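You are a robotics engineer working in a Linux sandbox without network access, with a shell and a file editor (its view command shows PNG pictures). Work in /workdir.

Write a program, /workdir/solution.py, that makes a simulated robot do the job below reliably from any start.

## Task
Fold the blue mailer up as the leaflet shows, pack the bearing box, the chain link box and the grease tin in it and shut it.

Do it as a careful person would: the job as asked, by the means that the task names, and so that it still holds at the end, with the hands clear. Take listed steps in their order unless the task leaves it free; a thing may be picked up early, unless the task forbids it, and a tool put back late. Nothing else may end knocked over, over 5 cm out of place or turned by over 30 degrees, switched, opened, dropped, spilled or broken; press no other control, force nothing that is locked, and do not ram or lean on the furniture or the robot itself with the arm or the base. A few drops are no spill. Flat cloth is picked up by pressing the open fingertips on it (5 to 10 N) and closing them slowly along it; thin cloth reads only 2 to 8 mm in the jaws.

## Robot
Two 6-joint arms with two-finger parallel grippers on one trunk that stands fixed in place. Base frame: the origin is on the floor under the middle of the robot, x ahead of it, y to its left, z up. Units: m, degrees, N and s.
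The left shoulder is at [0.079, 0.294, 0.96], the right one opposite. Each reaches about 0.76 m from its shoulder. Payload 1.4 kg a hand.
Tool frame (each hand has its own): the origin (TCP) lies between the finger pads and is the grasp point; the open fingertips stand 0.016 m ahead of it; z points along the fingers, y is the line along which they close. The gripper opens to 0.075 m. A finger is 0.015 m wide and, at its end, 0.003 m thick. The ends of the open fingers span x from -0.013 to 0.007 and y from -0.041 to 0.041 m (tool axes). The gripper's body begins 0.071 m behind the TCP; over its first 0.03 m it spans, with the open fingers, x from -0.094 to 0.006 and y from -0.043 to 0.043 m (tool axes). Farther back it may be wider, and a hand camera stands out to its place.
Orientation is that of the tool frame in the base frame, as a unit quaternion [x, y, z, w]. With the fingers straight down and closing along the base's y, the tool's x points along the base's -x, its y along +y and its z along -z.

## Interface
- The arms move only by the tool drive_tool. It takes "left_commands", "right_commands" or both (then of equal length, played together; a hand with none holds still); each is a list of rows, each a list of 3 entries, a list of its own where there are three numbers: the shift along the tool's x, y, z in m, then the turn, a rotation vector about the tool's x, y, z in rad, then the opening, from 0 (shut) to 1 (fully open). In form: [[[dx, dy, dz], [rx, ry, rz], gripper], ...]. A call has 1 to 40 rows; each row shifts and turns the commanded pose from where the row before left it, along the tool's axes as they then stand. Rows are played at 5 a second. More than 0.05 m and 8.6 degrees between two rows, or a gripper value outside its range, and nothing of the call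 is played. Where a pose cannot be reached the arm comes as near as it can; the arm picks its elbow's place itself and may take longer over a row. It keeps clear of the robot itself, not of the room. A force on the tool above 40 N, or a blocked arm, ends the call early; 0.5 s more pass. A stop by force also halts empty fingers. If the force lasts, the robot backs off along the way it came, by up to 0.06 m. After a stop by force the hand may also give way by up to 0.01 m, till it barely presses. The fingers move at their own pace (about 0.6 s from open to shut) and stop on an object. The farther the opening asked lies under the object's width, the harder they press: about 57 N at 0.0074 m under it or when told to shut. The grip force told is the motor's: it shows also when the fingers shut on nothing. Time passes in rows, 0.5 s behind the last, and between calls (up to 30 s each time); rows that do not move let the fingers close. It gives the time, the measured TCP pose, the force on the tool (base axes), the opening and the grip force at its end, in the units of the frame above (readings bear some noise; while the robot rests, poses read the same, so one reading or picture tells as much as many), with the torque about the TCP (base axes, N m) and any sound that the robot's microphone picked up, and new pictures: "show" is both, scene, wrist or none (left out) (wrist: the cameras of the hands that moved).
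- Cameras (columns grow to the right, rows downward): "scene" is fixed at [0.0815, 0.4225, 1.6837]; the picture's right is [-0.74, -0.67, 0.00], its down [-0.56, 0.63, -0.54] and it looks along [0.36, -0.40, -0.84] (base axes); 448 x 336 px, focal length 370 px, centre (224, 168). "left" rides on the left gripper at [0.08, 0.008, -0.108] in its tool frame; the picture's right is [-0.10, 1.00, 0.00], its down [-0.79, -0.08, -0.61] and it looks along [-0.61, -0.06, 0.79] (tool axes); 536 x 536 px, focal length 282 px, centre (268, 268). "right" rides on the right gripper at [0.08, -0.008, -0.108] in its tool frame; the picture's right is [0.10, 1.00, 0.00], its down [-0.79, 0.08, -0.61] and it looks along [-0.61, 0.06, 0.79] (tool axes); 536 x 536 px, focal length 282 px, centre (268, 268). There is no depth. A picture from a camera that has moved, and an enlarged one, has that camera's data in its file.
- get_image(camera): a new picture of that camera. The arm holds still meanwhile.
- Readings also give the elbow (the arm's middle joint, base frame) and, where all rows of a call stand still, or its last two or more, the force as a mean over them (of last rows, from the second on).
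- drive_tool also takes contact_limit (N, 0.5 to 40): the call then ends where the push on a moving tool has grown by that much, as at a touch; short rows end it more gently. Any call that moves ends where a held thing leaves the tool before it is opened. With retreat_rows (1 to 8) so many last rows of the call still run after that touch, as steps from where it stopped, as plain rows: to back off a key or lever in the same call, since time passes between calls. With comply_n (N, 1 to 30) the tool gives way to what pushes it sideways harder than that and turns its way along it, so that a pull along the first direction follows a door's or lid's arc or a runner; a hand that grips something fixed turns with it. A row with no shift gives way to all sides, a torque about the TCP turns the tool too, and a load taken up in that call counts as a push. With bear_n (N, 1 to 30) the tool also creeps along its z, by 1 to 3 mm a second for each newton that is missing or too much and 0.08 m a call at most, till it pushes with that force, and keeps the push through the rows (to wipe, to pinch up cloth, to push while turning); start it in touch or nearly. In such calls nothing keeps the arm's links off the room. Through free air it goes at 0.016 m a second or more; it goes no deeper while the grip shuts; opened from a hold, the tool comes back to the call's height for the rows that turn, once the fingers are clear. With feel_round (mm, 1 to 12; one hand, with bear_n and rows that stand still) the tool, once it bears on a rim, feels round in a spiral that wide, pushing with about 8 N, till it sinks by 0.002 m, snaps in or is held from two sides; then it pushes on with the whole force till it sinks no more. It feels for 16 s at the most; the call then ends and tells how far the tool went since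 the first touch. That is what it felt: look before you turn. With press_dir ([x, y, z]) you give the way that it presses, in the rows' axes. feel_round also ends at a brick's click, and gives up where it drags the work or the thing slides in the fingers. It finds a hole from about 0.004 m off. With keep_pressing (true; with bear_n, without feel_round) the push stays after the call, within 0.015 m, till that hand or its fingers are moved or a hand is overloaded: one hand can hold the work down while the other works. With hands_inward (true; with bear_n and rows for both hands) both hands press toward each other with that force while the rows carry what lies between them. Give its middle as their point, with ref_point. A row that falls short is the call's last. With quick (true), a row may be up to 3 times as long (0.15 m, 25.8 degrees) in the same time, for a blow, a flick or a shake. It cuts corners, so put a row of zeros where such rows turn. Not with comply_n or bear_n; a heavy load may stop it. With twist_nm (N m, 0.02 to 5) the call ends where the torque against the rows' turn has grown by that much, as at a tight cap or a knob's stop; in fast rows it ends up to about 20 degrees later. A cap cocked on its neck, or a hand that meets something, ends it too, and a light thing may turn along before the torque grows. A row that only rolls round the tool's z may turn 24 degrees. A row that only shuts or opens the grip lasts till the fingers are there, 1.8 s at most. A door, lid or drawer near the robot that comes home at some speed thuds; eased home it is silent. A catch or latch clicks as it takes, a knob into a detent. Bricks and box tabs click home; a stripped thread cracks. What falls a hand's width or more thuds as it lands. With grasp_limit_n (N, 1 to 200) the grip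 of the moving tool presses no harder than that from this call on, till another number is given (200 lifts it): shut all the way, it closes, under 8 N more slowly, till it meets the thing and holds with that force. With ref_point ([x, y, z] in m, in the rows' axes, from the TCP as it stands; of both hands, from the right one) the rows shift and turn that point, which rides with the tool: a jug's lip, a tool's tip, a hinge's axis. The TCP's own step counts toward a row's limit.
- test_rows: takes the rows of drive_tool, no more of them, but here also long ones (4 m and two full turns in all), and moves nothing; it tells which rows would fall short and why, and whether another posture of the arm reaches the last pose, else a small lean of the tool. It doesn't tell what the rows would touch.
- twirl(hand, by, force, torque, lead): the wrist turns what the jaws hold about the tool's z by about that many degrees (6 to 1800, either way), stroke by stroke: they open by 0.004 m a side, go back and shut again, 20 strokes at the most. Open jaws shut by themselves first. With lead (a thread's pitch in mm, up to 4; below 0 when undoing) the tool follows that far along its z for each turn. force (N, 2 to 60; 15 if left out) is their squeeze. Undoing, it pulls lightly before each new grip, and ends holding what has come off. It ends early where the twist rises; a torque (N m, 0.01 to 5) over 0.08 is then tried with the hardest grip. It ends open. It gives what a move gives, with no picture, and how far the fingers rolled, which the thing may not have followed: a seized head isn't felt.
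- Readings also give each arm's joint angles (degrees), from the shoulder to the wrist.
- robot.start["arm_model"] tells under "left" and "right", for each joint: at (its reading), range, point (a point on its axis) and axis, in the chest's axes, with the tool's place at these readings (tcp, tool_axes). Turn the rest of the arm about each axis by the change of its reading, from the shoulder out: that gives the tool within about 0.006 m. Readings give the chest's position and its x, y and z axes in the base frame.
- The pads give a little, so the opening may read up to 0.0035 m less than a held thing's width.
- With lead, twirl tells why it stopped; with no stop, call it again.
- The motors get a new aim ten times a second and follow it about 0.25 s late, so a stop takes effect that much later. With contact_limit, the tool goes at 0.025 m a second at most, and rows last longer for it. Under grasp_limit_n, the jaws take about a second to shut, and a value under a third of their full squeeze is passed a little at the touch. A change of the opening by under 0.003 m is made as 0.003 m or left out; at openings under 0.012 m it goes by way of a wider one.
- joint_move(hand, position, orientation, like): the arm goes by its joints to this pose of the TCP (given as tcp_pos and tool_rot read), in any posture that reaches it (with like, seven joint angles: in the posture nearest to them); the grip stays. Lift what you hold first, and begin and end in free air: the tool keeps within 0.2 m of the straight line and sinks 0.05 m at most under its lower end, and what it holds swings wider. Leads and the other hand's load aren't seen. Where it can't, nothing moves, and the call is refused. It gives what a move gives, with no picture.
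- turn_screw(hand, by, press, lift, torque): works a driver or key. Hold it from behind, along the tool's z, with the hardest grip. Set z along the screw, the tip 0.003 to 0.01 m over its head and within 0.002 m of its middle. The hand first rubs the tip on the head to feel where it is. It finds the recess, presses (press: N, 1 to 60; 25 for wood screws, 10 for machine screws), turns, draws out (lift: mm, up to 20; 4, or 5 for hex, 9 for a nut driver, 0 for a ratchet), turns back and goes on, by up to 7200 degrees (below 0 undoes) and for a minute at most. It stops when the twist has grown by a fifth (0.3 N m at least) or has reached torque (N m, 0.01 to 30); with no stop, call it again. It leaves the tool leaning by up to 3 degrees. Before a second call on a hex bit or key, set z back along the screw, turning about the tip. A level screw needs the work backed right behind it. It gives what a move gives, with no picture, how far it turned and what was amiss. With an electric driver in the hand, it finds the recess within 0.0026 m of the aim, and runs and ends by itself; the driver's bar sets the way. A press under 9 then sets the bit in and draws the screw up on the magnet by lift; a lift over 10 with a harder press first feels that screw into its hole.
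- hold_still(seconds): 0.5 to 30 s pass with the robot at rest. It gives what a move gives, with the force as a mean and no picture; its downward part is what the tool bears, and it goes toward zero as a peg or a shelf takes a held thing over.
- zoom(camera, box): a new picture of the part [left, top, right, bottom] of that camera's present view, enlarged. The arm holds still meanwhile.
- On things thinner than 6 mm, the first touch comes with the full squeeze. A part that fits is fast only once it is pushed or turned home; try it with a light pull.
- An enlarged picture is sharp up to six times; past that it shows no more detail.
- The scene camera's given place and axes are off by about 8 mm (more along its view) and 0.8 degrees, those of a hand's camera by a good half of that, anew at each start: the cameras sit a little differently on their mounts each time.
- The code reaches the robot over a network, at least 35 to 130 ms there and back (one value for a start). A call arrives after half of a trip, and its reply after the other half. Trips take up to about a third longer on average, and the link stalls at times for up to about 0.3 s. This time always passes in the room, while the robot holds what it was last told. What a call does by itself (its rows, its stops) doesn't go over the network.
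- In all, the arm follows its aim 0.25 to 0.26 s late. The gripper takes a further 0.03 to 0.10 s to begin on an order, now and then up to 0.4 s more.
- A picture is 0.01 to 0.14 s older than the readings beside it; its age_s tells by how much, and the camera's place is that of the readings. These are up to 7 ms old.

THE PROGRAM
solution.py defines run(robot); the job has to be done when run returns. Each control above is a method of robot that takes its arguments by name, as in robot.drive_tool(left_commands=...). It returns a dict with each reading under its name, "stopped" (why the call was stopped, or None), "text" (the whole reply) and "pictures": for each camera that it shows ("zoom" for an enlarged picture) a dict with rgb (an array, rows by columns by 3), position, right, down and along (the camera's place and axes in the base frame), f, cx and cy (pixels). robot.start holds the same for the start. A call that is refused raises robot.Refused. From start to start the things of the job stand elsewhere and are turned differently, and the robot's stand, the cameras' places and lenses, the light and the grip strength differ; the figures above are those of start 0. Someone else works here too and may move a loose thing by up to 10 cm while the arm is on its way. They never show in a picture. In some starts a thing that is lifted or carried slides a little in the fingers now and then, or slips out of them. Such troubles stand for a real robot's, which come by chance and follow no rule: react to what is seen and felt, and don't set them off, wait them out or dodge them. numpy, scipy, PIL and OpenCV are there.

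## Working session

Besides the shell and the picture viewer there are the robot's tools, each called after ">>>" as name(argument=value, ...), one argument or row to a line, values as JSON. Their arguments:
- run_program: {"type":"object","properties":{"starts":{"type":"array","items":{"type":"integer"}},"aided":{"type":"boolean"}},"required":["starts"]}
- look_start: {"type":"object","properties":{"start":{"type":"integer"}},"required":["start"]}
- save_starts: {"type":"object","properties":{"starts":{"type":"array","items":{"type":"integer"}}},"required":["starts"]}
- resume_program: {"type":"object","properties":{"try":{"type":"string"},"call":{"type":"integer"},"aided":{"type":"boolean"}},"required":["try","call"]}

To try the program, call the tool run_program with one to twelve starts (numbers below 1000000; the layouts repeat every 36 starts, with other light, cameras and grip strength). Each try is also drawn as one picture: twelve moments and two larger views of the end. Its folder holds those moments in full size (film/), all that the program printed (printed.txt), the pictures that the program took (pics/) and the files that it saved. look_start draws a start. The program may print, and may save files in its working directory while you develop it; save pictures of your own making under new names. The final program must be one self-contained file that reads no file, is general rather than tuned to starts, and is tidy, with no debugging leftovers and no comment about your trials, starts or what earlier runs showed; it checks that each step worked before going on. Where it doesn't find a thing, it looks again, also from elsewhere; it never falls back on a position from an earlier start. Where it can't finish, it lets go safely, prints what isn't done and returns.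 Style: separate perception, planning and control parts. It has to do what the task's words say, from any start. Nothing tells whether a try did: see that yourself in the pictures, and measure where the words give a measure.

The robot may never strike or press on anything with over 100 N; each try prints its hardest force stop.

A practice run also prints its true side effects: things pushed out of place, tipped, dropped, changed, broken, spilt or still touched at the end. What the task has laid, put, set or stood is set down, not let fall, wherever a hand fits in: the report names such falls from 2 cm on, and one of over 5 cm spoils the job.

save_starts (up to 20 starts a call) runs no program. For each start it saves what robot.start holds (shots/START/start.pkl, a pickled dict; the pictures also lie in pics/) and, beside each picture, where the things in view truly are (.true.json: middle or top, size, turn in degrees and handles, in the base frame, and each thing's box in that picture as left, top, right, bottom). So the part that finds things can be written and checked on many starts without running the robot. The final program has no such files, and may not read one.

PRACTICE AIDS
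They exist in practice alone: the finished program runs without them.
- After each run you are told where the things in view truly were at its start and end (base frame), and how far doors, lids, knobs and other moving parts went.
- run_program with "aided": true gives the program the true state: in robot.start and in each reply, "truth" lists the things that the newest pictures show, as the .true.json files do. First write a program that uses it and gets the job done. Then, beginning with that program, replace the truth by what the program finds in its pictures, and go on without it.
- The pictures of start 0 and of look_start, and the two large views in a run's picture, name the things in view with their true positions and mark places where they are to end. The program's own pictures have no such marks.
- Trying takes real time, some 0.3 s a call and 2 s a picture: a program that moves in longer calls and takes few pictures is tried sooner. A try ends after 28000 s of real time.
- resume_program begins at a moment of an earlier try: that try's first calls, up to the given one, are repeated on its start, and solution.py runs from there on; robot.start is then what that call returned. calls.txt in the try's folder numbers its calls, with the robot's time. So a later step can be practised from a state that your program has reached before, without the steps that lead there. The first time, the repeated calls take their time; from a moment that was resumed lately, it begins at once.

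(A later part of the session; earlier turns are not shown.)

```bash
cd /workdir; cat dev/a_base.py dev/b_model.py dev/x_dev.py
```

```text
"""Fold the blue roll-end mailer, pack the three spares into it and shut it."""
from copy import copy
from functools import partial
from itertools import product

import cv2
import numpy as np
from scipy.ndimage import map_coordinates
from scipy.spatial import ConvexHull, cKDTree
from scipy.spatial.transform import Rotation

HANDS = ("left", "right")
MM = 1e-3
EX, EY, EZ = np.eye(3)
FULL_GAP = 0.075
BENCH = 0.74


def other(hand):
    return HANDS[1 - HANDS.index(hand)]


class JobFailed(Exception):
    """A step could not be done."""


# =============================================================================
# Geometry
# =============================================================================

def unit(v):
    v = np.asarray(v, float)
    return v / np.linalg.norm(v)


def skew(v):
    return np.array([[0, -v[2], v[1]], [v[2], 0, -v[0]], [-v[1], v[0], 0.0]])


def exp_rot(v):
    angle = np.linalg.norm(v)
    if angle < 1e-12:
        return np.eye(3)
    k = skew(np.asarray(v) / angle)
    return np.eye(3) + np.sin(angle) * k + (1 - np.cos(angle)) * k @ k


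def log_rot(m):
    v = np.array([m[2, 1] - m[1, 2], m[0, 2] - m[2, 0], m[1, 0] - m[0, 1]]) / 2
    sine, cosine = np.linalg.norm(v), (np.trace(m) - 1) / 2
    if cosine < -0.9:
        return Rotation.from_matrix(m).as_rotvec()
    return v if sine < 1e-12 else v * np.arctan2(sine, cosine) / sine


def turn(axis, degrees):
    return exp_rot(unit(axis) * np.radians(degrees))


def tool_axes(z, x):
    """Tool orientation with the fingers along z and the camera side toward x."""
    z = unit(z)
    x = unit(np.asarray(x, float) - z * np.dot(x, z))
    return np.column_stack([x, np.cross(z, x), z])


def wrap(degrees, period=360.0):
    return (degrees + period / 2) % period - period / 2


def heading(v):
    return np.degrees(np.arctan2(v[1], v[0]))


class Pose:
    """A rigid transform: position p and orientation R."""

    def __init__(self, p=(0, 0, 0), R=None):
        self.p = np.array(p, float)
        self.R = np.eye(3) if R is None else np.array(R, float)

    def __matmul__(self, other):
        if isinstance(other, Pose):
            return Pose(self.p + self.R @ other.p, self.R @ other.R)
        return np.asarray(other, float) @ self.R.T + self.p

    def inverse(self):
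        return Pose(-self.R.T @ self.p, self.R.T)

    def shifted(self, d):
        return Pose(self.p + d, self.R)

    def toward(self, other, share):
        return Pose(self.p + share * (other.p - self.p),
                    self.R @ exp_rot(share * log_rot(self.R.T @ other.R)))

    def gap(self, other):
        """Distance in m and angle in degrees to another pose."""
        return (np.linalg.norm(other.p - self.p),
                np.degrees(np.linalg.norm(log_rot(self.R.T @ other.R))))


def about(point, axis, degrees):
    R = turn(axis, degrees)
    return Pose(point - R @ np.asarray(point, float), R)


DOWN = tool_axes(-EZ, -EX)


# =============================================================================
# The mailer: its own frame has the origin on the middle of the floor's upper
# face, x toward the lid, y to the left and z up.
# =============================================================================

CARD = 0.003
HALF_DEPTH, HALF_WIDTH, WALL = 0.0564, 0.0933, 0.0628


def in_outline(outline, point):
    return cv2.pointPolygonTest((outline[:, :2] / MM).astype("f4"),
                                (float(point[0] / MM), float(point[1] / MM)), False) >= 0


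def outline_samples(outline, spacing):
    """Points along an outline and the outward normals there."""
    for a, b in zip(outline, np.roll(outline, -1, 0)):
        length = np.linalg.norm(b - a)
        if length < 0.006:
            continue
        along = (b - a) / length
        normal = np.cross(along, EZ)
        if in_outline(outline, (a + b) / 2 + normal * 0.5 * MM):
            normal = -normal
        for s in np.linspace(0.002, length - 0.002, max(2, int(length / spacing))):
            yield a + along * s, normal


class Panel:
    """A flat piece of the blank, hinged to its parent; a positive angle folds it up."""

    def __init__(self, parent, hinge, axis, outline):
        self.parent = parent
        self.hinge = np.r_[np.array(hinge) * MM, -CARD / 2]
        self.axis = np.r_[axis, 0.0]
        self.outline = np.c_[np.array(outline, float) * MM, np.zeros(len(outline))]
        hull = ConvexHull(self.outline[:, :2])
        self.side_middles = np.c_[hull.points[hull.simplices].mean(1), np.zeros(len(hull.simplices))]
        hull = hull.equations
        self.normals = np.vstack([EZ, -EZ, np.c_[hull[:, :2], np.zeros(len(hull))]])
        self.offsets = np.r_[0, CARD, -hull[:, 2]]
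        low, high = self.outline.min(0), self.outline.max(0)
        grid = np.mgrid[low[0]:high[0]:0.006, low[1]:high[1]:0.006].reshape(2, -1).T
        self.cloud = np.array([np.r_[p, 0] for p in grid if self.covers(p)]
                              + [p for p, _ in outline_samples(self.outline, 0.005)]) - EZ * CARD / 2

    def covers(self, point):
        return in_outline(self.outline, point)


def _mirrored(points):
    return [(x, -y) for x, y in points]


def _both_sides(half):
    return half + _mirrored(half)[::-1]


def _blank():
    panels = {
        "floor": Panel(None, (0, 0), (1, 0), _both_sides([(-56.4, 93.3), (56.4, 93.3)])),
        "front": Panel("floor", (-56.4, 0), (0, 1), _both_sides(
            [(-108.6, 3), (-111, 8.5), (-119, 11.4), (-119, 90), (-56.4, 90)])),
        "back": Panel("floor", (56.4, 0), (0, -1), _both_sides([(56.4, 90), (119.3, 90)])),
        "lid": Panel("back", (119.3, 0), (0, -1), _both_sides([(119.3, 82.3), (228.6, 82.3)])),
        "tuck": Panel("lid", (228.6, 0), (0, -1), _both_sides(
            [(228.6, 77.3), (265, 77.3), (273, 75.6), (280, 71), (284.4, 64), (286, 56)])),
    }
    ear = [(59.5, 89.9), (59.5, 138.3), (64, 142.4), (101, 142.4), (115.2, 117), (117, 89.9)]
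    sides = [
        ("ear_back", "back", (88, 89.9), ear),
        ("ear_front", "front", (-88, 89.9), [(-x, y) for x, y in ear]),
        ("outer", "floor", (0, 93.3), [(-56.4, 93.3), (-57.8, 98), (-57.8, 156.3),
                                       (57.8, 156.3), (57.8, 98), (56.4, 93.3)]),
        ("top", "outer", (0, 156.3), [(-53.7, 156.3), (-53.7, 163), (53.7, 163), (53.7, 156.3)]),
        ("inner", "top", (0, 163), [(-53.7, 163), (-50.5, 223.8), (50.5, 223.8), (53.7, 163)]),
        ("wing", "lid", (174, 81.6), [(122, 81.6), (123, 89), (127, 99.3), (136, 112.7),
                                      (149.7, 124.5), (168.5, 135.9), (203.4, 135.9), (222, 81.6)]),
    ]
    for side in (1, -1):
        for name, parent, (x, y), outline in sides:
            panels[sided(name, side)] = Panel(
                parent if parent in panels else sided(parent, side), (x, side * y), (side, 0),
                outline if side > 0 else _mirrored(outline))
    return panels


def sided(name, side):
    return name + ("_left" if side > 0 else "_right")


PANELS = _blank()
SLOTS = [np.array([(sx * x, sy * y, 0) for x, y in ((18, 84.6), (41.6, 84.6), (41.6, 89), (18, 89))]) * MM
         for sx in (1, -1) for sy in (1, -1)]


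def crease_of(name):
    """The narrow top of a side wall bends as much as the inner wall does, so they share one angle."""
    return name.replace("top", "inner")


CREASES = [name for name in PANELS if name != "floor" and crease_of(name) == name]


def lineage(name):
    """The creases between the panel and the floor."""
    return [] if name == "floor" else [crease_of(name)] + lineage(PANELS[name].parent)


def carried_by(crease):
    """The panels that move when this crease bends."""
    return [name for name in PANELS if crease in lineage(name)]


def _joined(name, point, normal):
    """Whether the panel goes on into another one at this point of its outline."""
    return any(panel.covers(point + normal * 0.0015) for other, panel in PANELS.items()
               if panel.parent == name or other == PANELS[name].parent)


def _edges(name):
    """Points on the panel's cut edges and on the outside of its creases, and the edges' directions there."""
    samples = [(p - EZ * depth, np.cross(n, EZ)) for p, n in outline_samples(PANELS[name].outline, 0.005)
               for depth in ((CARD,) if _joined(name, p, n) else (0, CARD))
               if not (abs(p[1]) > 0.22 and 0.016 < abs(p[0]) < 0.044)
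               and not (name == "front" and abs(p[1]) < 0.013 and p[0] < -0.1)]
    return np.array([p for p, _ in samples]), np.array([along for _, along in samples])


EDGES = {name: _edges(name) for name in PANELS}
BLUE_FACES = {name: np.array([True, True] + [_joined(name, *side) for side in zip(panel.side_middles, panel.normals[2:])])
              for name, panel in PANELS.items()}


class Mailer:
    """Where the mailer stands, and how far each crease is bent, in degrees."""

    def __init__(self, pose, angles=None):
        self.pose, self.angles = pose, {name: (angles or {}).get(name, 0.0) for name in CREASES}
        self.panels = {"floor": pose}
        for name, panel in list(PANELS.items())[1:]:
            self.panels[name] = self.panels[panel.parent] @ about(panel.hinge, panel.axis, self.angles[crease_of(name)])

    def bent(self, angles):
        return Mailer(self.pose, self.angles | angles)

    def placed(self, pose):
        return Mailer(pose, self.angles)

    def crease(self, name):
        """A point on the panel's hinge and the hinge's axis, in the base frame."""
        return self.panels[name] @ PANELS[name].hinge, self.panels[name].R @ PANELS[name].axis

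    def cloud(self, without=()):
        return np.vstack([self.panels[name] @ panel.cloud for name, panel in PANELS.items() if name not in without])

    def cast(self, origin, rays):
        """How far along each ray the card lies, and whether it shows a blue face there."""
        depth, blue = np.full(len(rays), np.inf), np.zeros(len(rays), bool)
        for name, panel in PANELS.items():
            pose = self.panels[name]
            closing = rays @ pose.R @ panel.normals.T + 1e-12
            crossing = (panel.offsets - panel.normals @ (pose.inverse() @ origin)) / closing
            entry = np.where(closing < 0, crossing, -np.inf)
            near = entry.max(1)
            hit = (near > 0) & (near < np.minimum(depth, np.where(closing > 0, crossing, np.inf).min(1)))
            depth[hit], blue[hit] = near[hit], BLUE_FACES[name][entry[hit].argmax(1)]
        return depth, blue


def _flat_rim():
    rim = [(p, -n) for slot in SLOTS for p, n in outline_samples(slot, 0.005)]
    for panel in PANELS.values():
        for p, n in outline_samples(panel.outline, 0.005):
            at_tab = abs(p[1]) > 0.22 and 0.016 < abs(p[0]) < 0.044
            if not at_tab and not any(q.covers(p + n * 0.004) for q in PANELS.values()):
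                rim.append((p, n))
    return np.array([p for p, _ in rim]), np.array([n for _, n in rim])


FLAT_RIM = _flat_rim()


import pickle, time, os, sys, types, traceback
np.set_printoptions(precision=4, suppress=True, linewidth=200)
def log(*a):
    open('log.txt','a').write(' '.join(str(x) for x in a)+'\n')
class Counted:
    def __init__(s,robot,n=0): s._r=robot; s.n=n; s.start=robot.start; s.Refused=robot.Refused; s.T={}; s.t=0; s._up(robot.start); s.A=true_angles(s); s.M=None
    def _up(s,r):
        s.t=r.get('time_s',s.t)
        if r.get('truth'): s.T=s.T|{t['name'].replace('blue mailer ',''):t for t in r['truth']}
    def __getattr__(s,k):
        if k.startswith('_'): raise AttributeError(k)
        f=getattr(s._r,k)
        def g(**kw):
            s.n+=1; r=f(**kw)
            if k=='drive_tool' and r.get('truth'): s.T={}
            s._up(r)
            if k=='drive_tool':
                A=true_angles(s); ch=[f"{short(n)}={v:.0f}" for n,v in sorted(A.items()) if abs(v-s.A.get(n,v))>2.5]
                s.A|={n:v for n,v in A.items() if abs(v-s.A.get(n,999))>2.5}
                m=s.T.get('blue mailer')
                if m and (s.M is None or np.abs((np.r_[m['centre'],m['yaw']/400,m['tilt']/400]-s.M)).max()>.0035):
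                    s.M=np.r_[m['centre'],m['yaw']/400,m['tilt']/400]; ch.append(f"M={m['centre']} {m['yaw']+90} t{m['tilt']}")
                if ch: log(f'      #{s.n}',*ch)
            snd=[l for l in r.get('text','').split('\n') if 'sound' in l.lower() or 'click' in l.lower()]
            if snd: log('   SOUND',s.n,snd,[k for k in r if 'sound' in k or 'hear' in k])
            return r
        return g
TN={'front wall':'front','back wall':'back','lid':'lid','tuck flap':'tuck'}
for _s in ('left','right'):
    for _a,_b in (('front ear','ear_front'),('back ear','ear_back'),('outer wall','outer'),('wall top','top'),('inner wall','inner'),('lid wing','wing')): TN[_s+' '+_a]=_b+'_'+_s
def short(n): return n.replace('_left','L').replace('_right','R').replace('ear_front','ef').replace('ear_back','eb')
def true_angles(robot): return {TN.get(k,k):t['now'] for k,t in robot.T.items() if 'now' in t}
def angles(robot):
    m=robot.T.get('blue mailer',{})
    return f"#{robot.n} M={m.get('centre',[0]*3)[:2]} {m.get('yaw',-90)+90:.0f} "+' '.join(f"{short(k)}={v:.0f}" for k,v in sorted(true_angles(robot).items()) if abs(v)>0.6)
def logplan(hand,s):
    f=lambda a:('z%s x%s'%(np.round(a[:,2],1),np.round(a[:,0],1)) if a.ndim==2 else str(np.round(a,3))) if isinstance(a,np.ndarray) else str(round(a,3) if isinstance(a,float) else '' if isinstance(a,list) else a)
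    log('plan',hand,s.design.func.__name__,' '.join(map(f,s.design.args)).replace('  ',' ').replace('. ',' '),'m%.0f'%s.merit)
def err(body,h):
    a=body.arms[h]; return f"err {np.round((a.pose().p-a.goal().p)*1e3).astype(int)} F {np.round(body.reply[h+'_force']).astype(int)}"
def report(job,views,seen,spread):
    r=job.body.robot; M=seen.mailer; T=true_angles(r)
    log(f"  see#{r.n}",np.round(M.pose.p[:2],3),'%.1f'%heading(M.pose.R[:,0]),'s%.2f/%d'%(seen.share(),len(seen.shown)),*[f"{short(n)}={M.angles[n]:.0f}"+(f"({T[n]:.0f})" if abs(T.get(n,M.angles[n])-M.angles[n])>2 else '') for n in spread if spread[n]>3 or abs(T.get(n,M.angles[n])-M.angles[n])>2],seen.unsure(spread) or '')
    _reg(); pickle.dump(([(dict(rgb=v.rgb,f=v.f,cx=v.centre[0],cy=v.centre[1]),v.pose.p,v.pose.R,v.blockers,v.slack) for v in views],M.pose.p,M.pose.R,M.angles,r.T),open(f'see{r.n:03d}.pkl','wb'))
def _reg():
    m=types.ModuleType('<run_path>'); m.__dict__.update(globals()); sys.modules['<run_path>']=m
def save(name,job):
    _reg(); body=job.body; r,rep=body.robot,body.reply; body.robot=None; body.reply=None
    pickle.dump((job,r.n),open(name+'.pkl','wb')); body.robot,body.reply=r,rep; log('CHECKPOINT',name,r.n,'t',r.t)
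def load(path,robot):
    _reg(); job,n=pickle.load(open('/workdir/runs/'+path+'.pkl','rb')); job.body.robot=Counted(robot,n); job.body.reply=robot.start
    for a in job.arms.values(): a.__dict__.setdefault('trim',np.zeros((2,6)))
    job.mailer=job.mailer.bent({})
    job.__dict__.setdefault('chance',np.random.default_rng(0))
    return job
def guarded(f):
    def run(robot):
        try: f(robot)
        except Exception as e: log("EXC",repr(e)[:600],[(f.name,f.lineno) for f in traceback.extract_tb(e.__traceback__)][2:])
    return run
def snap(job,hand,name,size=150):
    v=job.body.look(hand); a=job.arms[hand]
    u=v.project((a.pose()@TIP)[None])[0] if not isinstance(v.project((a.pose()@TIP)[None]),tuple) else v.project((a.pose()@TIP)[None])[0][0]
    x,y=int(u[0]),int(u[1]); im=np.pad(v.rgb,((size,size),(size,size),(0,0)))[y:y+2*size,x:x+2*size]
    cv2.imwrite(name+'.png',cv2.resize(im[...,::-1].astype('u1'),(400,400),interpolation=cv2.INTER_CUBIC))
    log('snap',name,angles(job.body.robot),'tip',np.round(job.mailer.pose.inverse()@(a.pose()@TIP)*1e3,1),err(job.body,hand))
```

```bash
cd /workdir; cat dev/e_strokes.py
```

```text
# =============================================================================
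# Planning: what the hands do
# =============================================================================

TIP = np.array([0, 0, 0.016])
SHOULDERS = {"left": np.array([0.06, 0.3, 0.96]), "right": np.array([0.06, -0.3, 0.96])}
PARKED = np.radians([-35, 0, 95, 80, 90, 0])
BENCH_FRONT = 0.34


def bench_place(x, y, yaw):
    return Pose([x, y, BENCH + CARD], turn(EZ, yaw))


# Where the mailer has to stand for the arms to reach each of its parts.
WALL_PLACES = {"back": bench_place(0.375, 0.23, 14), "front": bench_place(0.42, 0.232, -5)}
EAR_PLACES = dict.fromkeys([("back", 1), ("front", 1), ("front", -1)], bench_place(0.365, 0.235, 4)) | {
    ("back", -1): bench_place(0.41, 0.222, -26)}
SIDE_PLACES = {1: bench_place(0.372, 0.232, -3), -1: bench_place(0.372, 0.232, -3)}


def at(R, point, tool_point=TIP):
    """The tool pose that has this point of the tool at that place."""
    return Pose(np.asarray(point) - R @ tool_point, R)


def leaning(hand, point, lean, swing=0.0, roll=0.0):
    """Fingers down, rolled, then leant away from the shoulder or, by swing, to a side of that."""
    return turn(EZ, heading(point - SHOULDERS[hand]) + swing) @ turn(EY, -lean) @ turn(EZ, roll) @ DOWN


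def any_attitude(hand, point, chance):
    ahead, aside, roll = chance.uniform([-15, -35, -100], [55, 35, 100])
    swing = heading([ahead, aside])
    return leaning(hand, point, np.hypot(ahead, aside), swing, roll - swing)


def leading_corner(R, way=-EZ):
    """The point of the shut fingertips that, going this way, meets a face first."""
    return TIP + np.clip(8 * way @ R, -1, 1) * [0.0055, 0.0028, 0]


def survey_postures(model, hand, blank, count, chance):
    """Postures that look at the flat blank and together tell most about the arm's errors."""
    postures = []
    for _ in range(3000):
        point = blank.p + chance.uniform([-0.15, -0.2, 0.07], [0.12, 0.15, 0.18])
        R = any_attitude(hand, point, chance)
        camera, sight = Pose(point, R) @ model.mount.p, R @ unit([-0.33, 0, 0.9])
        if sight[2] > -0.65 or camera[2] < 0.86 or camera[0] < 0.24 or point[0] < 0.28 or point[1] < -0.03:
            continue
        if np.linalg.norm(camera + sight * (blank.p[2] - camera[2]) / sight[2] - blank @ [0.03, 0, 0]) > 0.11:
            continue
        q, miss = model.solve(Pose(point, R), model.chain.home, margin=np.radians(8))
        if miss < 1e-4 and room_clearance(arm_spheres(model, q, FULL_GAP)).min() > 0.025:
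            postures.append(q)
            if len(postures) == 50:
                break
    weights = np.diag([2000] * 3 + [300] * 3)
    lessons = [weights @ model.camera_jacobian(q, np.zeros(6)) * ArmModel.SPREAD for q in postures]
    known, chosen = np.eye(30), []
    for _ in range(min(count, len(postures))):
        k = int(np.argmax([np.linalg.slogdet(known + lesson.T @ lesson)[1] for lesson in lessons]))
        known += lessons[k].T @ lessons[k]
        lessons.pop(k)
        chosen.append(postures.pop(k))
    return sorted(chosen, key=lambda q: q[5])


def viewing_posture(model, hand, view, mailer, names, space, chance):
    """A posture from which this hand's camera tells most about the mailer's place and these creases."""
    target = np.mean([mailer.panels[name] @ PANELS[name].outline.mean(0) for name in [*names, "floor"]], 0)
    options = []
    for _ in range(300):
        R = any_attitude(hand, target, chance)
        camera = target - R @ unit([-0.6, 0, 0.8]) * chance.uniform(0.2, 0.33)
        q = find_posture(model, at(R, camera, model.mount.p))
        if q is None or joint_margin(model, q) < 5:
            continue
        spheres = arm_spheres(model, q, 0.0)
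        if space.clearance(spheres) < 0.02:
            continue
        there = view.taken_from(model.camera(q), np.vstack([spheres, space.other]))
        edges = EdgeSet(there, there.pose, mailer)
        rates = pixel_rates(mailer, names, edges.owners, edges.points, edges.slope) * np.r_[0.1, 0.1, [1] * (len(names) + 1)]
        options.append((np.trace(np.linalg.inv(rates.T @ rates + 10 * np.eye(len(names) + 3))), len(options), q))
        if len(options) == 14:
            break
    return min(options)[2] if options else None


def bracing(push, lift):
    return np.r_[-0.8 * push[:2], lift]


def drag_steps(pose, spot, force, start, goal):
    path = np.array([start.toward(goal, k) @ spot for k in np.linspace(0, 1, 7)])
    return [Step(pose.shifted(b - path[0]), force=force * (0.6 * (b - a) / (np.linalg.norm(b - a) + 2e-4) - EZ))
            for a, b in zip(path, path[1:])]


def drag_spots(hand, mailer):
    """Flat parts of the mailer, in mm, on which this hand may press to slide it."""
    side = 1 if hand == "left" else -1
    spots = [(20, 125), (0, 125), (40, 125), (0, 70)] if mailer.angles["back"] < 20 else [(0, 185), (20, 185), (38, 185), (30, 150)]
    return [(x, side * y) for x, y in spots]


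def press_stroke(hand, spot, attitude, force, mailer, gap=0.0, push=None, goal=None):
    """The fingertips press on a flat part of the mailer, to bear a push or to drag it to a goal."""
    point = mailer.pose @ spot
    R = leaning(hand, point, *attitude)
    down = at(R, point, leading_corner(R))
    parts = {"approach": [Step(down.shifted(0.05 * EZ), gap=gap), Step(down.shifted(0.008 * EZ))],
             "press": [Step(down, speed=0.02), Step(down, force=-force / 2 * EZ), Step(down, force=-force * EZ)]}
    if push is not None:
        parts["brace"] = [Step(down, force=bracing(push, -force))]
    if goal is not None:
        parts["drag"] = drag_steps(down, spot, force, mailer.pose, goal)
    parts["approach"][0].fits = goal is None and point[0] > BENCH_FRONT or goal is not None and (goal @ spot)[0] > BENCH_FRONT
    return Stroke(**parts)


def press_designs(hand, spots, force, gap=0.0, **more):
    """With a gap, both fingertips have to touch, so the hand is not rolled."""
    attitudes = [(lean, swing, 0) for lean in (0, 15, 28, 40, 50) for swing in (0, -25, 25, -50, 50, -80, 80)]
    if not gap:
        attitudes += [(lean, swing, roll) for lean, swing, _ in attitudes if lean for roll in (-45, 45, -90, 90)]
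    attitudes.sort(key=lambda a: a[0] + abs(a[1]) / 4 + abs(a[1] + a[2]) / 6)
    return [partial(press_stroke, hand, np.r_[spot, 0] * MM, attitude, force, gap=gap, **more)
            for spot in spots for attitude in attitudes]


class Swing:
    """Polar coordinates about a crease, at some distance along it."""

    def __init__(self, mailer, name, along=0.0):
        hinge, self.axis = mailer.crease(name)
        self.up = mailer.panels[PANELS[name].parent].R[:, 2]
        self.out = np.cross(self.up, self.axis)
        self.centre = hinge + along * self.axis

    def radial(self, angle):
        return np.cos(np.radians(angle)) * self.out + np.sin(np.radians(angle)) * self.up

    def point(self, angle, radius, ahead=0.0):
        return self.centre + radius * self.radial(angle) + ahead * self.radial(angle + 90)


def pusher(way, lean, tilt, flip):
    """Orientation of shut fingers that push along a level way with their flat side, and
    their foremost corner. They point ahead by tilt, and sideways, off the robot, by lean."""
    side = np.cross(EZ, way)
    side *= np.sign(side @ [1, 0.3, 0])
    z = unit(side * np.sin(np.radians(lean)) - EZ * np.cos(np.radians(lean)) + way * np.tan(np.radians(tilt)))
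    x = np.cross(way, z)
    R = tool_axes(z, x * np.sign(x @ side) * flip)
    return R, np.array([leading_corner(R)[0], 0.003 * np.sign(R[:, 1] @ way), TIP[2]])


def rest_angle(overbend):
    return 0.57 * (overbend - 10)


def lift_stroke(name, along, length, path, lean, flip, mailer):
    """Takes a flap up off the bench by friction, the fingers pushing on its edge as they rise,
    and tips it over along a path of bends."""
    R, corner = pusher(-Swing(mailer, name, along).out, lean, -4, flip)

    def step(shape, beyond, under, force=0.0, down=0.0, **more):
        swing = Swing(mailer.bent(shape), name, along)
        radial = swing.radial(shape[name])
        point = swing.point(shape[name], length + beyond) - under * (radial if radial @ R[:, 1] * corner[1] > 0 else EZ)
        return Step(at(R, point, corner), force=-force * radial - down * EZ, **more)

    def rising(bends):
        angle = sum(bends.get(crease, 0) for crease in lineage(name))
        under, force = np.interp(angle, (48, 80), (0.0015, 0.012)), np.interp(angle, (40, 75), (6, 0))
        return step(bends, -0.004, under, force, speed=0.008 + min(angle, 90) / 1800, bends=bends)

    flat, rest = {name: 0}, {crease: rest_angle(top) for crease, top in path[-1].items()}
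    back = [{crease: top + k * (rest[crease] - top) for crease, top in path[-1].items()} for k in (0.25, 0.5, 0.75, 1)]
    clear = step(rest | {name: rest[name] - 10}, 0.014, 0, bends=rest)
    return Stroke(
        handled=tuple(panel for crease in path[-1] for panel in carried_by(crease)),
        approach=[step(flat, 0.005, -0.04, gap=0.0), step(flat, 0.005, -0.006)],
        touch=[step(flat, 0.005, 0.002, speed=0.015)] + [step(flat, 0.005, 0.0025, down=4)] * 3
        + [step(flat, -0.004, 0.0025, 9, down=3, speed=0.01)] * 2 + [step(flat, -0.004, 0.0025, 7.5, down=1.5)] * 2,
        work=[step(flat, -0.004, 0.0015, 7, speed=0.002)] + [rising({name: a}) for a in range(3, 43, 3)]
        + [rising(bends) for bends in path],
        leave=[step(bends, -0.004, 0.008, bends=bends) for bends in back] + [clear, Step(clear.pose.shifted(0.025 * EZ))])


def ear_lifts(wall):
    ear = sided("ear_" + wall, 1)
    return [partial(lift_stroke, ear, -0.005 if wall == "back" else 0.005, 0.0525,
                    [{ear: angle} for angle in range(48, 112, 7)], 0, flip) for flip in (-1, 1)]


def curled(side, outer, roll):
    """The bends of a side wall whose inner half is rolled over by this angle."""
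    return {sided("outer", side): outer, sided("inner", side): roll / 2}


def side_lifts(side):
    path = [curled(side, 0, roll) for roll in range(48, 105, 7)]
    return [partial(lift_stroke, sided("inner", side), 0.0, 0.0608, path, lean, flip)
            for lean in (0, 10, 18) for flip in (1, -1)]


def side_panels(side):
    return tuple(sided(name, side) for name in ("outer", "top", "inner", "ear_front", "ear_back"))


def raise_side_stroke(side, along, lean, flip, mailer):
    """Shut fingers get behind the lifted inner wall and raise the outer wall by it."""
    outer, inner = sided("outer", side), sided("inner", side)
    wall = Swing(mailer, outer, side * along)

    def step(angle, roll, behind=0.0, force=0.0):
        bends, direction = curled(side, angle, roll), angle + roll
        R, corner = pusher(-wall.out, lean, 22, flip)
        edge = Swing(mailer.bent(bends), inner, side * along).point(roll / 2, 0.0608, -CARD / 2)
        face = max(direction, 83)
        point = edge - 0.025 * wall.radial(face) - behind * wall.radial(face + 90)
        return Step(at(R, point, corner), force=force * wall.radial(direction + 90), bends=bends)

    now, rolled = mailer.angles[outer], 2 * mailer.angles[inner]
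    roll, rest = max(rolled + 12, 56), max(rolled, 32)
    start, clear = step(now, rolled, 0.012), step(46, rest, 0.015)
    return Stroke(
        handled=side_panels(side),
        approach=[Step(start.pose.shifted(0.04 * EZ), gap=0.0), start],
        work=[step(now, r, force=1) for r in np.linspace(rolled, roll, 3)]
        + [step(angle, roll, force=1.5) for angle in np.linspace(now, 92, 10)[1:]],
        leave=[step(92 - 46 * k, roll + k * (rest - roll)) for k in np.linspace(0.2, 1, 5)]
        + [clear, Step(clear.pose.shifted(0.04 * EZ))])


def roll_stroke(side, along, lean, flip, mailer):
    """Astride the half raised side, one finger backs the outer wall while the other rolls the
    inner one over the ears and down; then the two pinch its tabs home."""
    outer, inner = sided("outer", side), sided("inner", side)
    wall = Swing(mailer, outer, side * along)

    def astride(angle, roll, radius, tilt, gap, behind=0.0, **more):
        """The outer fingertip is behind the outer wall, at this radius."""
        R, corner = pusher(-wall.out, lean, tilt, flip)
        corner[1] = -np.sign(corner[1]) * gap / 2
        return Step(at(R, wall.point(angle, radius, -CARD / 2 - behind), corner), gap=gap,
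                    bends=curled(side, angle, roll), **more)

    now, rolled = mailer.angles[outer], 2 * mailer.angles[inner]
    roll = max(rolled, 60)
    tilt = np.interp(now, (35, 70), (28, 44))
    start = astride(now, rolled, 0.05, tilt, 0.046, behind=0.01)
    flap = Swing(mailer, inner, side * along)
    ahead = max(0.0, (flap.point(rolled / 2, 0.045) - start.pose @ TIP) @ wall.out + 0.03) * (now + rolled < 135)
    start.pose = start.pose.shifted(ahead * wall.out)
    sweep = [astride(now + k * (89 - now), rolled + k * (roll - rolled), 0.05, tilt + k * (44 - tilt), 0.046,
                     force=-2 * k * wall.out) for k in np.linspace(0.2, 1, 5)]
    rolling = [astride(90, max(roll, r), radius * MM, tilt, gap * MM, force=-2 * EZ, speed=0.02)
               for r, radius, tilt, gap in ((75, 50, 35, 44), (90, 48, 25, 41), (115, 45, 10, 37),
                                            (140, 38, 3, 30), (160, 28, 0, 21))]
    last = astride(90, 180, 0.022, 0, 0.01)
    return Stroke(
        handled=side_panels(side),
        approach=[Step(start.pose @ Pose(-0.03 * EZ), gap=start.gap), start],
        sweep=sweep, work=rolling[:2], work2=rolling[2:],
        pinch=[last] + [Step(last.pose, gap=0.0)] * 15,
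        leave=[Step(last.pose, gap=0.026)] * 4 + [Step(last.pose @ Pose(-0.06 * EZ), bends=last.bends)])


def side_designs(stroke, side):
    return [partial(stroke, side, along, lean, flip)
            for along in (-0.01, -0.018) for lean in (26, 32, 20, 38) for flip in (-1, 1)]


UPRIGHT = 87.5


def brace_stroke(side, out, lean, flip, mailer):
    """The open fingertips press on the top edges of two folded ears, so far out from the walls,
    and draw them together, which holds the front and the back wall upright."""
    ears = [sided("ear_front", side), sided("ear_back", side)]
    goal = {"front": UPRIGHT, "back": UPRIGHT} | dict.fromkeys(ears, 93)
    height = np.interp(out, (0.0271, 0.0525), (0.1152, 0.101))

    def step(share, force=0.0, **more):
        bends = {name: mailer.angles[name] + share * (angle - mailer.angles[name]) for name, angle in goal.items()}
        front, back = (mailer.bent(bends).panels[ear] @ [x, side * (0.0899 + out), -CARD / 2]
                       for ear, x in zip(ears, (-height, height)))
        y = flip * unit(back - front)
        z = mailer.pose.R @ turn(EX, -side * lean) @ -EZ
        R = tool_axes(z - y * (z @ y), np.cross(y, z))
        gap = np.linalg.norm(back - front) - 0.006
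        step = Step(at(R, (front + back) / 2), gap=gap, bends=bends,
                    force=mailer.pose.R @ [0, -side * 2.5 * min(1, 2 * share), -force], **more)
        step.fits = gap < FULL_GAP
        return step

    start = step(0)
    return Stroke(
        handled=tuple(ears),
        approach=[Step(start.pose.shifted(0.035 * EZ), gap=start.gap), Step(start.pose.shifted(0.008 * EZ))],
        press=[step(0, speed=0.015), step(0, 4), step(0, 9), step(0, 14)],
        work=[step(share, 18) for share in np.linspace(0, 1, 9)[1:]])


def brace_designs(side):
    return [partial(brace_stroke, side, out, lean, flip)
            for out in (0.034, 0.038, 0.042) for lean in (0, 10, 18) for flip in (1, -1)]


def carry_stroke(wall, slant, flip, path, mailer):
    """Pinches the wall's left ear and turns the wall by it, there and back to where it will rest.

    path: the ear's angle for some angles of the wall, from the lowest to the highest."""
    ear, outward = sided("ear_" + wall, 1), 1 if wall == "back" else -1
    now, ear_now, top = mailer.angles[wall], mailer.angles[ear], path[-1][0]
    spot = np.array([outward * (HALF_DEPTH + 0.034 + slant * 0.00022), 0.128, -CARD / 2])
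    grip = Pose(spot, tool_axes(turn(EZ, -outward * slant) @ -EY, flip * outward * EX))

    def held(angle, ear_angle=None, **more):
        bends = {wall: angle, ear: np.interp(angle, *zip(*path)) if ear_angle is None else ear_angle}
        return Step(mailer.bent(bends).panels[ear] @ grip, bends=bends, **more)

    def bearing(angle):
        return held(angle, force=-np.interp(angle, (100, 160), (2, 5)) * EZ)

    def off(step, distance):
        return step.pose.shifted(distance * mailer.bent(step.bends).panels[ear].R[:, 1])

    lowest = np.clip(path[0][0], now, now + 10)
    rest = np.clip(rest_angle(top), lowest, 88)
    first, start, last = held(lowest), held(now, ear_now), held(rest)
    start.pose.R = first.pose.R
    gap = 0.018 + 0.0007 * (abs(first.bends[ear] - ear_now) + lowest - now)
    angles = np.linspace(lowest, top, 2 + int(top - lowest) // 8)[1:]
    ears = [ear for _, ear in path]
    ear_rest = np.clip(max(ear_now, rest_angle(max(ears))), None, min(ears) + 30)
    return Stroke(
        handled=(ear,),
        approach=[Step(off(start, 0.052), gap=gap), Step(off(start, 0.038))],
        grasp=[Step(start.pose), Step(first.pose, gap=0.006, bends=first.bends), Step(first.pose, gap=0.0)],
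        work=[bearing(a) for a in angles],
        back=[bearing(a) for a in angles[-2::-1] if a > rest + 3] + [last],
        release=[Step(last.pose, gap=0.024)] * 3,
        leave=[Step(off(last, 0.015) @ Pose(-0.03 * EZ), bends={wall: rest, ear: ear_rest})])


def carry_plans(wall):
    """Groups of ways to turn a wall by its ear, those that take it farthest first, with how far."""
    def group(slants, flip, paths):
        return paths[0][-1][0], [partial(carry_stroke, wall, slant, flip, path) for path in paths for slant in slants]

    if wall == "front":
        return [group((41, 37, 45), 1, [((0, ear), (60, 28), (85, 0), (105, -18), (120, -25)) for ear in (35, 48)])]
    over = ((75, 25), (90, 8), (110, -12), (130, -25), (165, -33))
    return [group((39, 42, 36, 46), 1, [((low, ear), *over) for low in (46, 52) for ear in (32, 38, 26)]),
            group((36, 32, 28), -1, [((30, ear), (60, 65), (top, 60)) for top in (95, 88) for ear in (60, 70, 80)]),
            group((0, -5, -10), -1, [((0, ear), (20, 80), (top, 80)) for top in (62, 55) for ear in (50, 60, 70)])]


def tip_over_stroke(name, along, length, top, tilt, flip, mailer):
    """Gets behind the edge of a flap that stands off the bench, and pushes it over."""
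    swing, now = Swing(mailer, name, along), mailer.angles[name]
    R, corner = pusher(-swing.out, 0, tilt, flip)
    rest = rest_angle(top)

    def step(angle, beyond=0.0, force=0.0, bend=None):
        under_edge = swing.point(min(angle, 90), length) + beyond * swing.out - 0.013 * EZ
        point = under_edge if angle < 90 else swing.point(angle, length - 0.013, -CARD / 2)
        return Step(at(R, point, corner), force=force * swing.radial(angle + 90), bends={name: bend or angle})

    first, clear = step(now, 0.014), step(min(rest, 90) - 18, 0.006, bend=rest)
    return Stroke(
        approach=[Step(first.pose.shifted(0.04 * EZ), gap=0.0), first],
        work=[step(a, force=a / 60) for a in np.linspace(now, top, 2 + int(top - now) // 9)],
        leave=[step(a, bend=max(a, rest)) for a in np.linspace(top, min(rest, 90) - 10, 8)[1:]]
        + [clear, Step(clear.pose.shifted(0.035 * EZ))])


def push_stroke(name, along, radius, top, lever, first, last, mailer):
    """Pushes a flap round with the fingertips, and lets it spring back.

    lever: no part of the fingers may touch it nearer to its crease than this;
    first and last: the tool's orientations at the two ends of the push, in the mailer's frame."""
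    swing, now = Swing(mailer, name, along), mailer.angles[name]
    rest = max(now, rest_angle(top))
    extent = (PANELS[name].outline - PANELS[name].hinge) @ PANELS[name].axis - along

    def step(angle, behind=0.0, force=0.0):
        R = mailer.pose.R @ Pose(R=first).toward(Pose(R=last), np.clip((angle - now) / (top - now), 0, 1)).R
        way = swing.radial(angle + 90)
        step = Step(at(R, swing.point(angle, radius, -CARD / 2 - behind), leading_corner(R, way)),
                    force=force * way, bends={name: angle if force or behind > 0.01 else max(angle, rest)})
        centres, radii = step.pose @ HAND_SPHERES[:, :3] - swing.centre, HAND_SPHERES[:, 3]
        out, height = centres @ swing.radial(angle), centres @ swing.axis
        facing = (out > 0) & (out < radius + 0.012) & (height > extent.min() - radii / 2) & (height < extent.max() + radii / 2)
        allowed = np.where(out < lever, 0.0, 0.004) - behind / 2
        step.fits = not np.any(facing & (centres @ way + radii + CARD / 2 > allowed))
        return step

    start, clear = step(now, 0.013), step(rest - 5, 0.008)
    return Stroke(
        handled=(name,),
        approach=[Step(start.pose @ Pose(-0.055 * EZ), gap=0.0), start],
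        work=[step(a, force=0.3 + a / 150) for a in np.linspace(now, top, 2 + int(top - now) // 12)],
        leave=[step(a) for a in np.linspace(top, rest, 6)[1:]] + [clear, Step(clear.pose @ Pose(-0.06 * EZ))])


ATTITUDES = [turn(EZ, bearing) @ turn(EY, -lean) @ turn(EZ, roll) @ DOWN
             for lean, bearings in ((0, 1), (15, 6), (30, 12), (42, 16), (54, 18))
             for bearing in np.arange(bearings) * 360 / bearings for roll in range(0, 360, 30)]


def steered_designs(model, mailer, design, space_at):
    """Fills in the two orientations of a design: pairs, near to each other, that suit its two ends."""
    firsts, lasts = [], []
    for R in ATTITUDES:
        stroke = design(R, R, mailer)
        work = stroke.parts["work"]
        for suited, steps in ((firsts, [work[0], *stroke.parts["approach"]]), (lasts, work[-1:])):
            end = Stroke(stroke.handled, end=steps)
            end.rate(model, space_at, 3.0)
            if end.merit > 3.0:
                suited.append((min(end.merit, 16), R, end.postures[0]))
    pairs = sorted(product(firsts, lasts), key=lambda pair: (
        6 * np.abs(pair[0][2] - pair[1][2]).sum() - min(pair[0][0], pair[1][0])))
    return [partial(design, first[1], last[1]) for first, last in pairs[:80]]
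```

```bash
cd /workdir; cat dev/e_plan.py dev/f_ctl.py
```

```text
# =============================================================================
# Planning: free space
# =============================================================================

class Step:
    """A true tool pose to pass, with the gap of the fingers (m), the force to exert (N)
    and the bends that the mailer should then have."""

    def __init__(self, pose, gap=None, force=(0, 0, 0), speed=None, bends=None):
        self.pose, self.gap, self.force = pose, gap, np.array(force, float)
        self.speed, self.bends, self.fits = speed, bends, True

    def moved(self, motion):
        return Step(motion @ self.pose, self.gap, motion.R @ self.force, self.speed, self.bends)


def _hand_spheres():
    """Spheres that fill the shut hand (x, y, z, radius), and how each moves with the gap."""
    spheres = []
    for height, thick, width in ((2, 3, 12), (8, 4, 18), (15, 5, 24), (24, 6.5, 32),
                                 (35, 10, 42), (49, 14, 56), (66, 21, 84)):
        for x in np.linspace(6 - thick / 2, 6 - width + thick / 2, int(np.ceil(width / max(thick, 7)))):
            spheres += [(x, side * thick / 2, 16 - height, thick / 2, side / 2) for side in (1, -1)]
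    spheres += [(x, y, -88, 19, 0) for x in (-77, -44, -11) for y in (-28, 0, 28)]
    spheres += [(-44, 0, -122, 34, 0), (-44, 0, -160, 34, 0),
                (88, 0, -116, 20, 0), (55, 0, -128, 10, 0), (20, 0, -138, 12, 0)]
    spheres = np.array(spheres, float)
    return spheres[:, :4] * MM, spheres[:, 4]


HAND_SPHERES, HAND_SLIDE = _hand_spheres()
FINGER_END = np.count_nonzero(HAND_SPHERES[:, 2] > -0.012)


def arm_spheres(model, q, gap):
    """Spheres round the hand and the arm, from the fingertips to the elbow."""
    hand = model.tool(q) @ (HAND_SPHERES[:, :3] + np.outer(HAND_SLIDE * gap, EY))
    _, shoulder, elbow, wrist, knuckle, _ = model.chain.forward(q)[1]
    links = [np.r_[knuckle, 0.052], np.r_[(knuckle + wrist) / 2, 0.05], np.r_[(shoulder + elbow) / 2, 0.045]]
    links += [np.r_[wrist + (elbow - wrist) * k, 0.054] for k in (0, 0.25, 0.5, 0.75, 1)]
    return np.vstack([np.c_[hand, HAND_SPHERES[:, 3]], links])


def room_clearance(spheres):
    """Each sphere's distance from the bench, the walls, the robot's own shelf, and the
    part of the bench on the right that is left to the tray and the leaflet."""
    x, y, z, radius = spheres.T

    def outside(*excess):
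        return np.linalg.norm(np.maximum(excess, 0), axis=0)

    shelf = outside(x - 0.16, z - 0.92)
    shelf[-6] = np.inf
    tray = outside(y, z - BENCH - 0.025)
    leaflet = outside(y - 0.07, 0.85 * (0.49 - x) + 0.52 * (z - BENCH), z - 1.02)
    return np.min([z - BENCH, 0.72 - x, 0.64 - y, y + 0.58, shelf, tray, leaflet], 0) - radius


def sphere_distances(ours, theirs):
    if len(theirs) == 0:
        return np.full(len(ours), np.inf)
    between = np.linalg.norm(ours[:, None, :3] - theirs[:, :3], axis=2)
    return (between - theirs[:, 3]).min(1) - ours[:, 3]


class Space:
    """What an arm has to keep clear of: the room, card, and the other arm's spheres."""

    ARM_MARGIN = 0.018

    def __init__(self, cloud, other=np.zeros((0, 4))):
        self.tree, self.other = cKDTree(cloud), other

    def clearance(self, spheres, touching=False):
        """The least distance to anything; when touching, the fingers' ends may meet card and bench."""
        card = self.tree.query(spheres[:, :3], distance_upper_bound=0.1)[0] - CARD / 2 - spheres[:, 3]
        room = room_clearance(spheres)
        if touching:
            card[:FINGER_END] = np.inf
            room[:FINGER_END] = 3 * room[:FINGER_END] + 0.012
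        return min(card.min(), room.min(), self.arm_clearance(spheres))

    def arm_clearance(self, spheres):
        return sphere_distances(spheres, self.other).min() - self.ARM_MARGIN


def find_posture(model, pose, near=None):
    """Joint angles for a true tool pose, or None."""
    bearing = np.radians(heading(pose.p - model.chain.points[0])) * np.sign(model.chain.axes[0, 2])
    seeds = [np.r_[bearing, np.radians([35, 90, 55, 90, roll])] for roll in (-60, 60)]
    for seed in seeds if near is None else [near]:
        q, miss = model.solve(pose, seed)
        if miss < 5e-4:
            return q
    return None


def joint_margin(model, q):
    """Degrees to the nearest joint limit."""
    return np.degrees(min((q - model.chain.limits[:, 0]).min(), (model.chain.limits[:, 1] - q).min()))


def find_route(model, start, goal, gap, space, margin=0.015):
    """Postures that lead from start to goal through free space."""
    def room_at(q):
        return space.clearance(arm_spheres(model, q, gap))

    leeway = [(q, min(margin, room_at(q) - 0.002)) for q in (start, goal)]

    def free(a, b):
        for k in np.linspace(0, 1, int(np.degrees(np.abs(b - a).max()) / 2) + 2)[1:]:
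            q = a + (b - a) * k
            needed = min(least + 0.02 * np.abs(q - end).max() for end, least in leeway)
            if room_at(q) < min(margin, needed):
                return False
        return True

    def ways_out(q):
        pose, out = model.tool(q), [q]
        for shift in (-0.05 * pose.R[:, 2], 0.06 * EZ, -0.1 * pose.R[:, 2], 0.12 * EZ):
            backed = find_posture(model, pose.shifted(shift), q)
            if backed is not None and free(q, backed):
                out.append(backed)
        return out

    if free(start, goal):
        return [goal]
    exits, entries = ways_out(start), ways_out(goal)
    pairs = [(a, b) for a in exits for b in entries]
    for a, b in sorted(pairs, key=lambda ab: np.abs(ab[0] - start).sum() + np.abs(ab[1] - goal).sum()):
        if free(a, b):
            return [a, b, goal]
    chance = np.random.default_rng(0)
    low, high = model.chain.limits.T
    for attempt in range(300):
        a, b = pairs[chance.integers(len(pairs))]
        via = a + (b - a) * chance.uniform(0, 1, 6) + chance.normal(0, 0.1 + attempt / 500, 6)
        via = np.clip(via - [0, chance.uniform(0, 0.6), 0, 0, 0, 0], low + 0.1, high - 0.1)
        if room_at(via) > margin and free(a, via) and free(via, b):
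            return [a, via, b, goal]
    raise JobFailed("there is no free way for the arm")


class Stroke:
    """Steps for one hand, in named parts, checked for reach and room; it may touch the handled panels."""

    def __init__(self, handled=(), **parts):
        self.handled, self.parts, self.grips = handled, parts, {}
        self.postures, self.spheres, self.merit = [], [], -np.inf

    def steps(self):
        return [step for part in self.parts.values() for step in part]

    def rate(self, model, space_at, to_beat=-np.inf):
        """The merit is the least of all margins, in mm of room or degrees of joint range."""
        q, gap, bends, merit = None, 0.0, {}, np.inf
        for step in self.steps():
            q = find_posture(model, step.pose, q) if step.fits else None
            if q is None:
                return
            gap, bends = gap if step.gap is None else step.gap, step.bends or bends
            spheres = arm_spheres(model, q, gap)
            space = space_at(bends, self.handled)
            room = space.clearance(spheres, touching=True)
            self.postures.append(q)
            self.spheres.append(spheres)
            if step.force.any():
                self.spheres.append(arm_spheres(model, q + model.chain.lead(q, step.force), gap))
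                room = min(room, space.arm_clearance(self.spheres[-1]))
            merit = min(merit, room / MM + 6, joint_margin(model, q), (np.degrees(q[2]) - 22) / 1.5)
            if merit <= to_beat:
                return
        self.merit = merit

    def swept(self):
        """Spheres round all the room that the arm takes on its way."""
        spheres = np.vstack(self.spheres)
        return spheres[np.unique(np.round(spheres / 0.004), axis=0, return_index=True)[1]]


def spaces(mailer, others=np.zeros((0, 4))):
    """Gives the Space for any bends of this mailer."""
    known = {}

    def space_at(bends, handled):
        key = tuple(bends.items()), handled
        if key not in known:
            known[key] = Space(mailer.bent(bends).cloud(handled), others)
        return known[key]
    return space_at


def choose_stroke(model, mailer, designs, space_at, enough=12.0):
    """Of these ways to do a thing, the first with enough margin, or else the one with the most.

    A design makes a stroke for a mailer; the stroke returned keeps its design. None if none works."""
    best = None
    for design in designs:
        stroke = design(mailer)
        stroke.design = design
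        stroke.rate(model, space_at, best.merit if best else 0.0)
        if stroke.merit > (best.merit if best else 0.0):
            best = stroke
            if best.merit >= enough:
                break
    return best


# =============================================================================
# Control
# =============================================================================

ROW_TIME = 0.2


class Arm:
    """One arm's state, and the rows that make its soft joints follow a path."""

    def __init__(self, start, hand):
        self.hand, self.model = hand, ArmModel(start, hand)
        self.chain = self.model.chain
        self.q = joint_reading(start, hand)
        self.aim, self.command = self.q.copy(), self.q.copy()
        self.way, self.force = np.zeros(6), np.zeros(3)
        self.gap = min(FULL_GAP, start[hand + "_finger_gap"])
        self.trim = np.zeros((2, 6))

    def pose(self):
        return self.model.tool(self.q, self.way)

    def goal(self):
        return self.model.tool(self.aim, self.way)

    def camera(self):
        return self.model.camera(self.q + self.model.give(self.q, self.force), self.way)

    def spheres(self):
        """The room that the arm takes, both where it is and where it is told to be."""
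        return np.vstack([arm_spheres(self.model, q, self.gap) for q in (self.aim, self.command)])

    def lag(self):
        """How far each joint trails its command, for the way it last went."""
        load = np.abs(self.chain.weight_torque(self.aim))
        friction = np.radians([0.33, 0.4, 0.7, 0.5, 0.6, 0.6] + load * [0, 0.09, 0.02, 0.7, 0.7, 0])
        forward = (1 + self.way) / 2
        return self.way * friction + forward * self.trim[1] + (1 - forward) * self.trim[0]

    def learn_lag(self):
        """Takes most of what the resting arm is short of its aim into the lag."""
        self.trim += (0.5 + 0.25 * np.array([-self.way, self.way])) * np.clip(self.aim - self.q, -0.012, 0.012)

    def row_counts(self, steps, speed):
        counts, pose = [], self.goal()
        for step in steps:
            distance, angle = pose.gap(step.pose)
            pace, pose = (step.speed or speed) * ROW_TIME, step.pose
            counts.append(int(max(1, np.ceil(max(distance / pace, angle / min(7.0, pace * 400)) - 0.02))))
        return counts

    def track(self, steps, speed, counts=None):
        """Joint aims, gaps and forces, one for each row, along straight lines through the steps."""
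        out, q, pose, gap, force = [], self.aim, self.goal(), self.gap, self.force
        for step, count in zip(steps, self.row_counts(steps, speed) if counts is None else counts):
            new_gap = gap if step.gap is None else step.gap
            for k in np.arange(1, count + 1) / count:
                q, miss = self.model.solve(pose.toward(step.pose, k), q, self.way, margin=np.radians(1.5))
                if miss > 0.002:
                    raise JobFailed(f"the {self.hand} arm cannot reach {np.round(step.pose.p, 3)}")
                out.append((q, gap + k * (new_gap - gap), force + k * (step.force - force)))
            pose, gap, force = step.pose, new_gap, step.force
        return out

    def joint_track(self, postures, gap=None):
        out, q = [], self.aim
        for posture in postures:
            travel = self.chain.forward(q)[0].gap(self.chain.forward(posture)[0])[0]
            count = int(max(1, np.ceil(max(np.degrees(np.abs(posture - q)).max() / 7, travel / 0.035))))
            out += [(q + (posture - q) * k / count, self.gap if gap is None else gap, np.zeros(3))
                    for k in range(1, count + 1)]
            q = posture
        return out

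    def advance(self, aim, gap, force):
        """The command that brings the joints to this aim against their friction."""
        change = aim - self.aim
        self.way = np.where(np.abs(change) > np.radians(0.04), np.sign(change),
                            np.clip(self.way + change / np.radians(0.04), -1, 1))
        self.aim, self.gap, self.force = aim, gap, force
        self.trim *= np.exp(-np.abs(change).max())
        return self.clamp(aim + self.lag() + self.chain.lead(aim, force))

    def clamp(self, q):
        return np.clip(q, self.chain.limits[:, 0] + 0.004, self.chain.limits[:, 1] - 0.004)

    def rows_needed(self, command):
        distance, angle = self.chain.forward(self.command)[0].gap(self.chain.forward(command)[0])
        return int(max(1, np.ceil(max(distance / 0.046, angle / 8.2))))

    def rows_to(self, command, count):
        first, last = self.chain.forward(self.command)[0], self.chain.forward(command)[0]
        rows, before = [], first
        for k in range(1, count + 1):
            pose = first.toward(last, k / count)
            change = before.inverse() @ pose
            rows.append([change.p.tolist(), log_rot(change.R).tolist(), float(np.clip(self.gap / FULL_GAP, 0, 1))])
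            before = pose
        self.command = command
        return rows


class Body:
    """Both arms and the cameras, behind the robot's calls."""

    def __init__(self, robot):
        self.robot, self.reply = robot, robot.start
        self.arms = {hand: Arm(robot.start, hand) for hand in HANDS}

    def _read(self, reply):
        self.reply = reply
        for hand, arm in self.arms.items():
            if hand + "_joint angles" in reply:
                arm.q = joint_reading(reply, hand)
        return reply

    def _play(self, rows, **options):
        count = len(next(iter(rows.values())))
        for first in range(0, count, 40):
            commands = {hand + "_commands": r[first:first + 40] for hand, r in rows.items()}
            reply = self._read(self.robot.drive_tool(**commands, **options))
            if reply["stopped"] or "out of reach" in reply["text"]:
                for hand in rows:
                    self._start_afresh(self.arms[hand])
                raise JobFailed(reply["stopped"] or [l for l in reply["text"].split("\n") if "out of reach" in l][0])

    @staticmethod
    def _start_afresh(arm):
        arm.aim, arm.command = arm.q.copy(), arm.q.copy()
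        arm.way, arm.force = np.zeros(6), np.zeros(3)

    def follow(self, tracks, rest=1, **options):
        """Plays the arms' tracks together; the shorter one holds still at its end."""
        rows = {hand: [] for hand in tracks}
        for k in range(max(len(track) for track in tracks.values()) + rest):
            commands = {hand: self.arms[hand].advance(*track[k]) if k < len(track) else self.arms[hand].command
                        for hand, track in tracks.items()}
            count = max(self.arms[hand].rows_needed(command) for hand, command in commands.items())
            for hand, command in commands.items():
                rows[hand] += self.arms[hand].rows_to(command, count)
        self._play(rows, **options)

    def move(self, hand, steps, speed=0.04, **options):
        """One hand goes through its steps; if the other holds the work down, it leans against the push."""
        tracks, holder = {hand: self.arms[hand].track(steps, speed)}, self.arms[other(hand)]
        if holder.force.any() and any(force.any() for _, _, force in tracks[hand]) or holder.force[:2].any():
            tracks[holder.hand] = [(holder.aim, holder.gap, bracing(force, holder.force[2]))
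                                   for _, _, force in tracks[hand]]
        self.follow(tracks, **options)

    def move_both(self, steps, speed=0.04, **options):
        """Both hands go through their steps, keeping pace with each other."""
        counts = np.max([self.arms[hand].row_counts(steps[hand], speed) for hand in HANDS], 0)
        self.follow({hand: self.arms[hand].track(steps[hand], speed, counts) for hand in HANDS}, **options)

    def settle(self, hand, within=0.003):
        """Nudges the joints that have stuck well short of their aim or slid past it."""
        arm = self.arms[hand]
        for _ in range(2):
            arm.learn_lag()
            if arm.pose().gap(arm.goal())[0] < within:
                break
            error = arm.aim - arm.q
            log('      settle',np.round(np.degrees(error),2),'%.1f'%(arm.pose().gap(arm.goal())[0]*1e3))
            arm.way = np.where(error * arm.way > 0, np.sign(error), 0.6 * np.sign(error) * (np.abs(error) > 0.003))
            self.follow({hand: [(arm.aim, arm.gap, arm.force)]}, rest=2)

    def look(self, hand):
        picture = self.robot.get_image(camera=hand)["pictures"][hand]
        blockers = [arm_spheres(arm.model, arm.q, arm.gap) for arm in self.arms.values()]
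        return View(picture, self.arms[hand].camera(), np.vstack(blockers), 8 if self.arms[hand].force.any() else 1)
```

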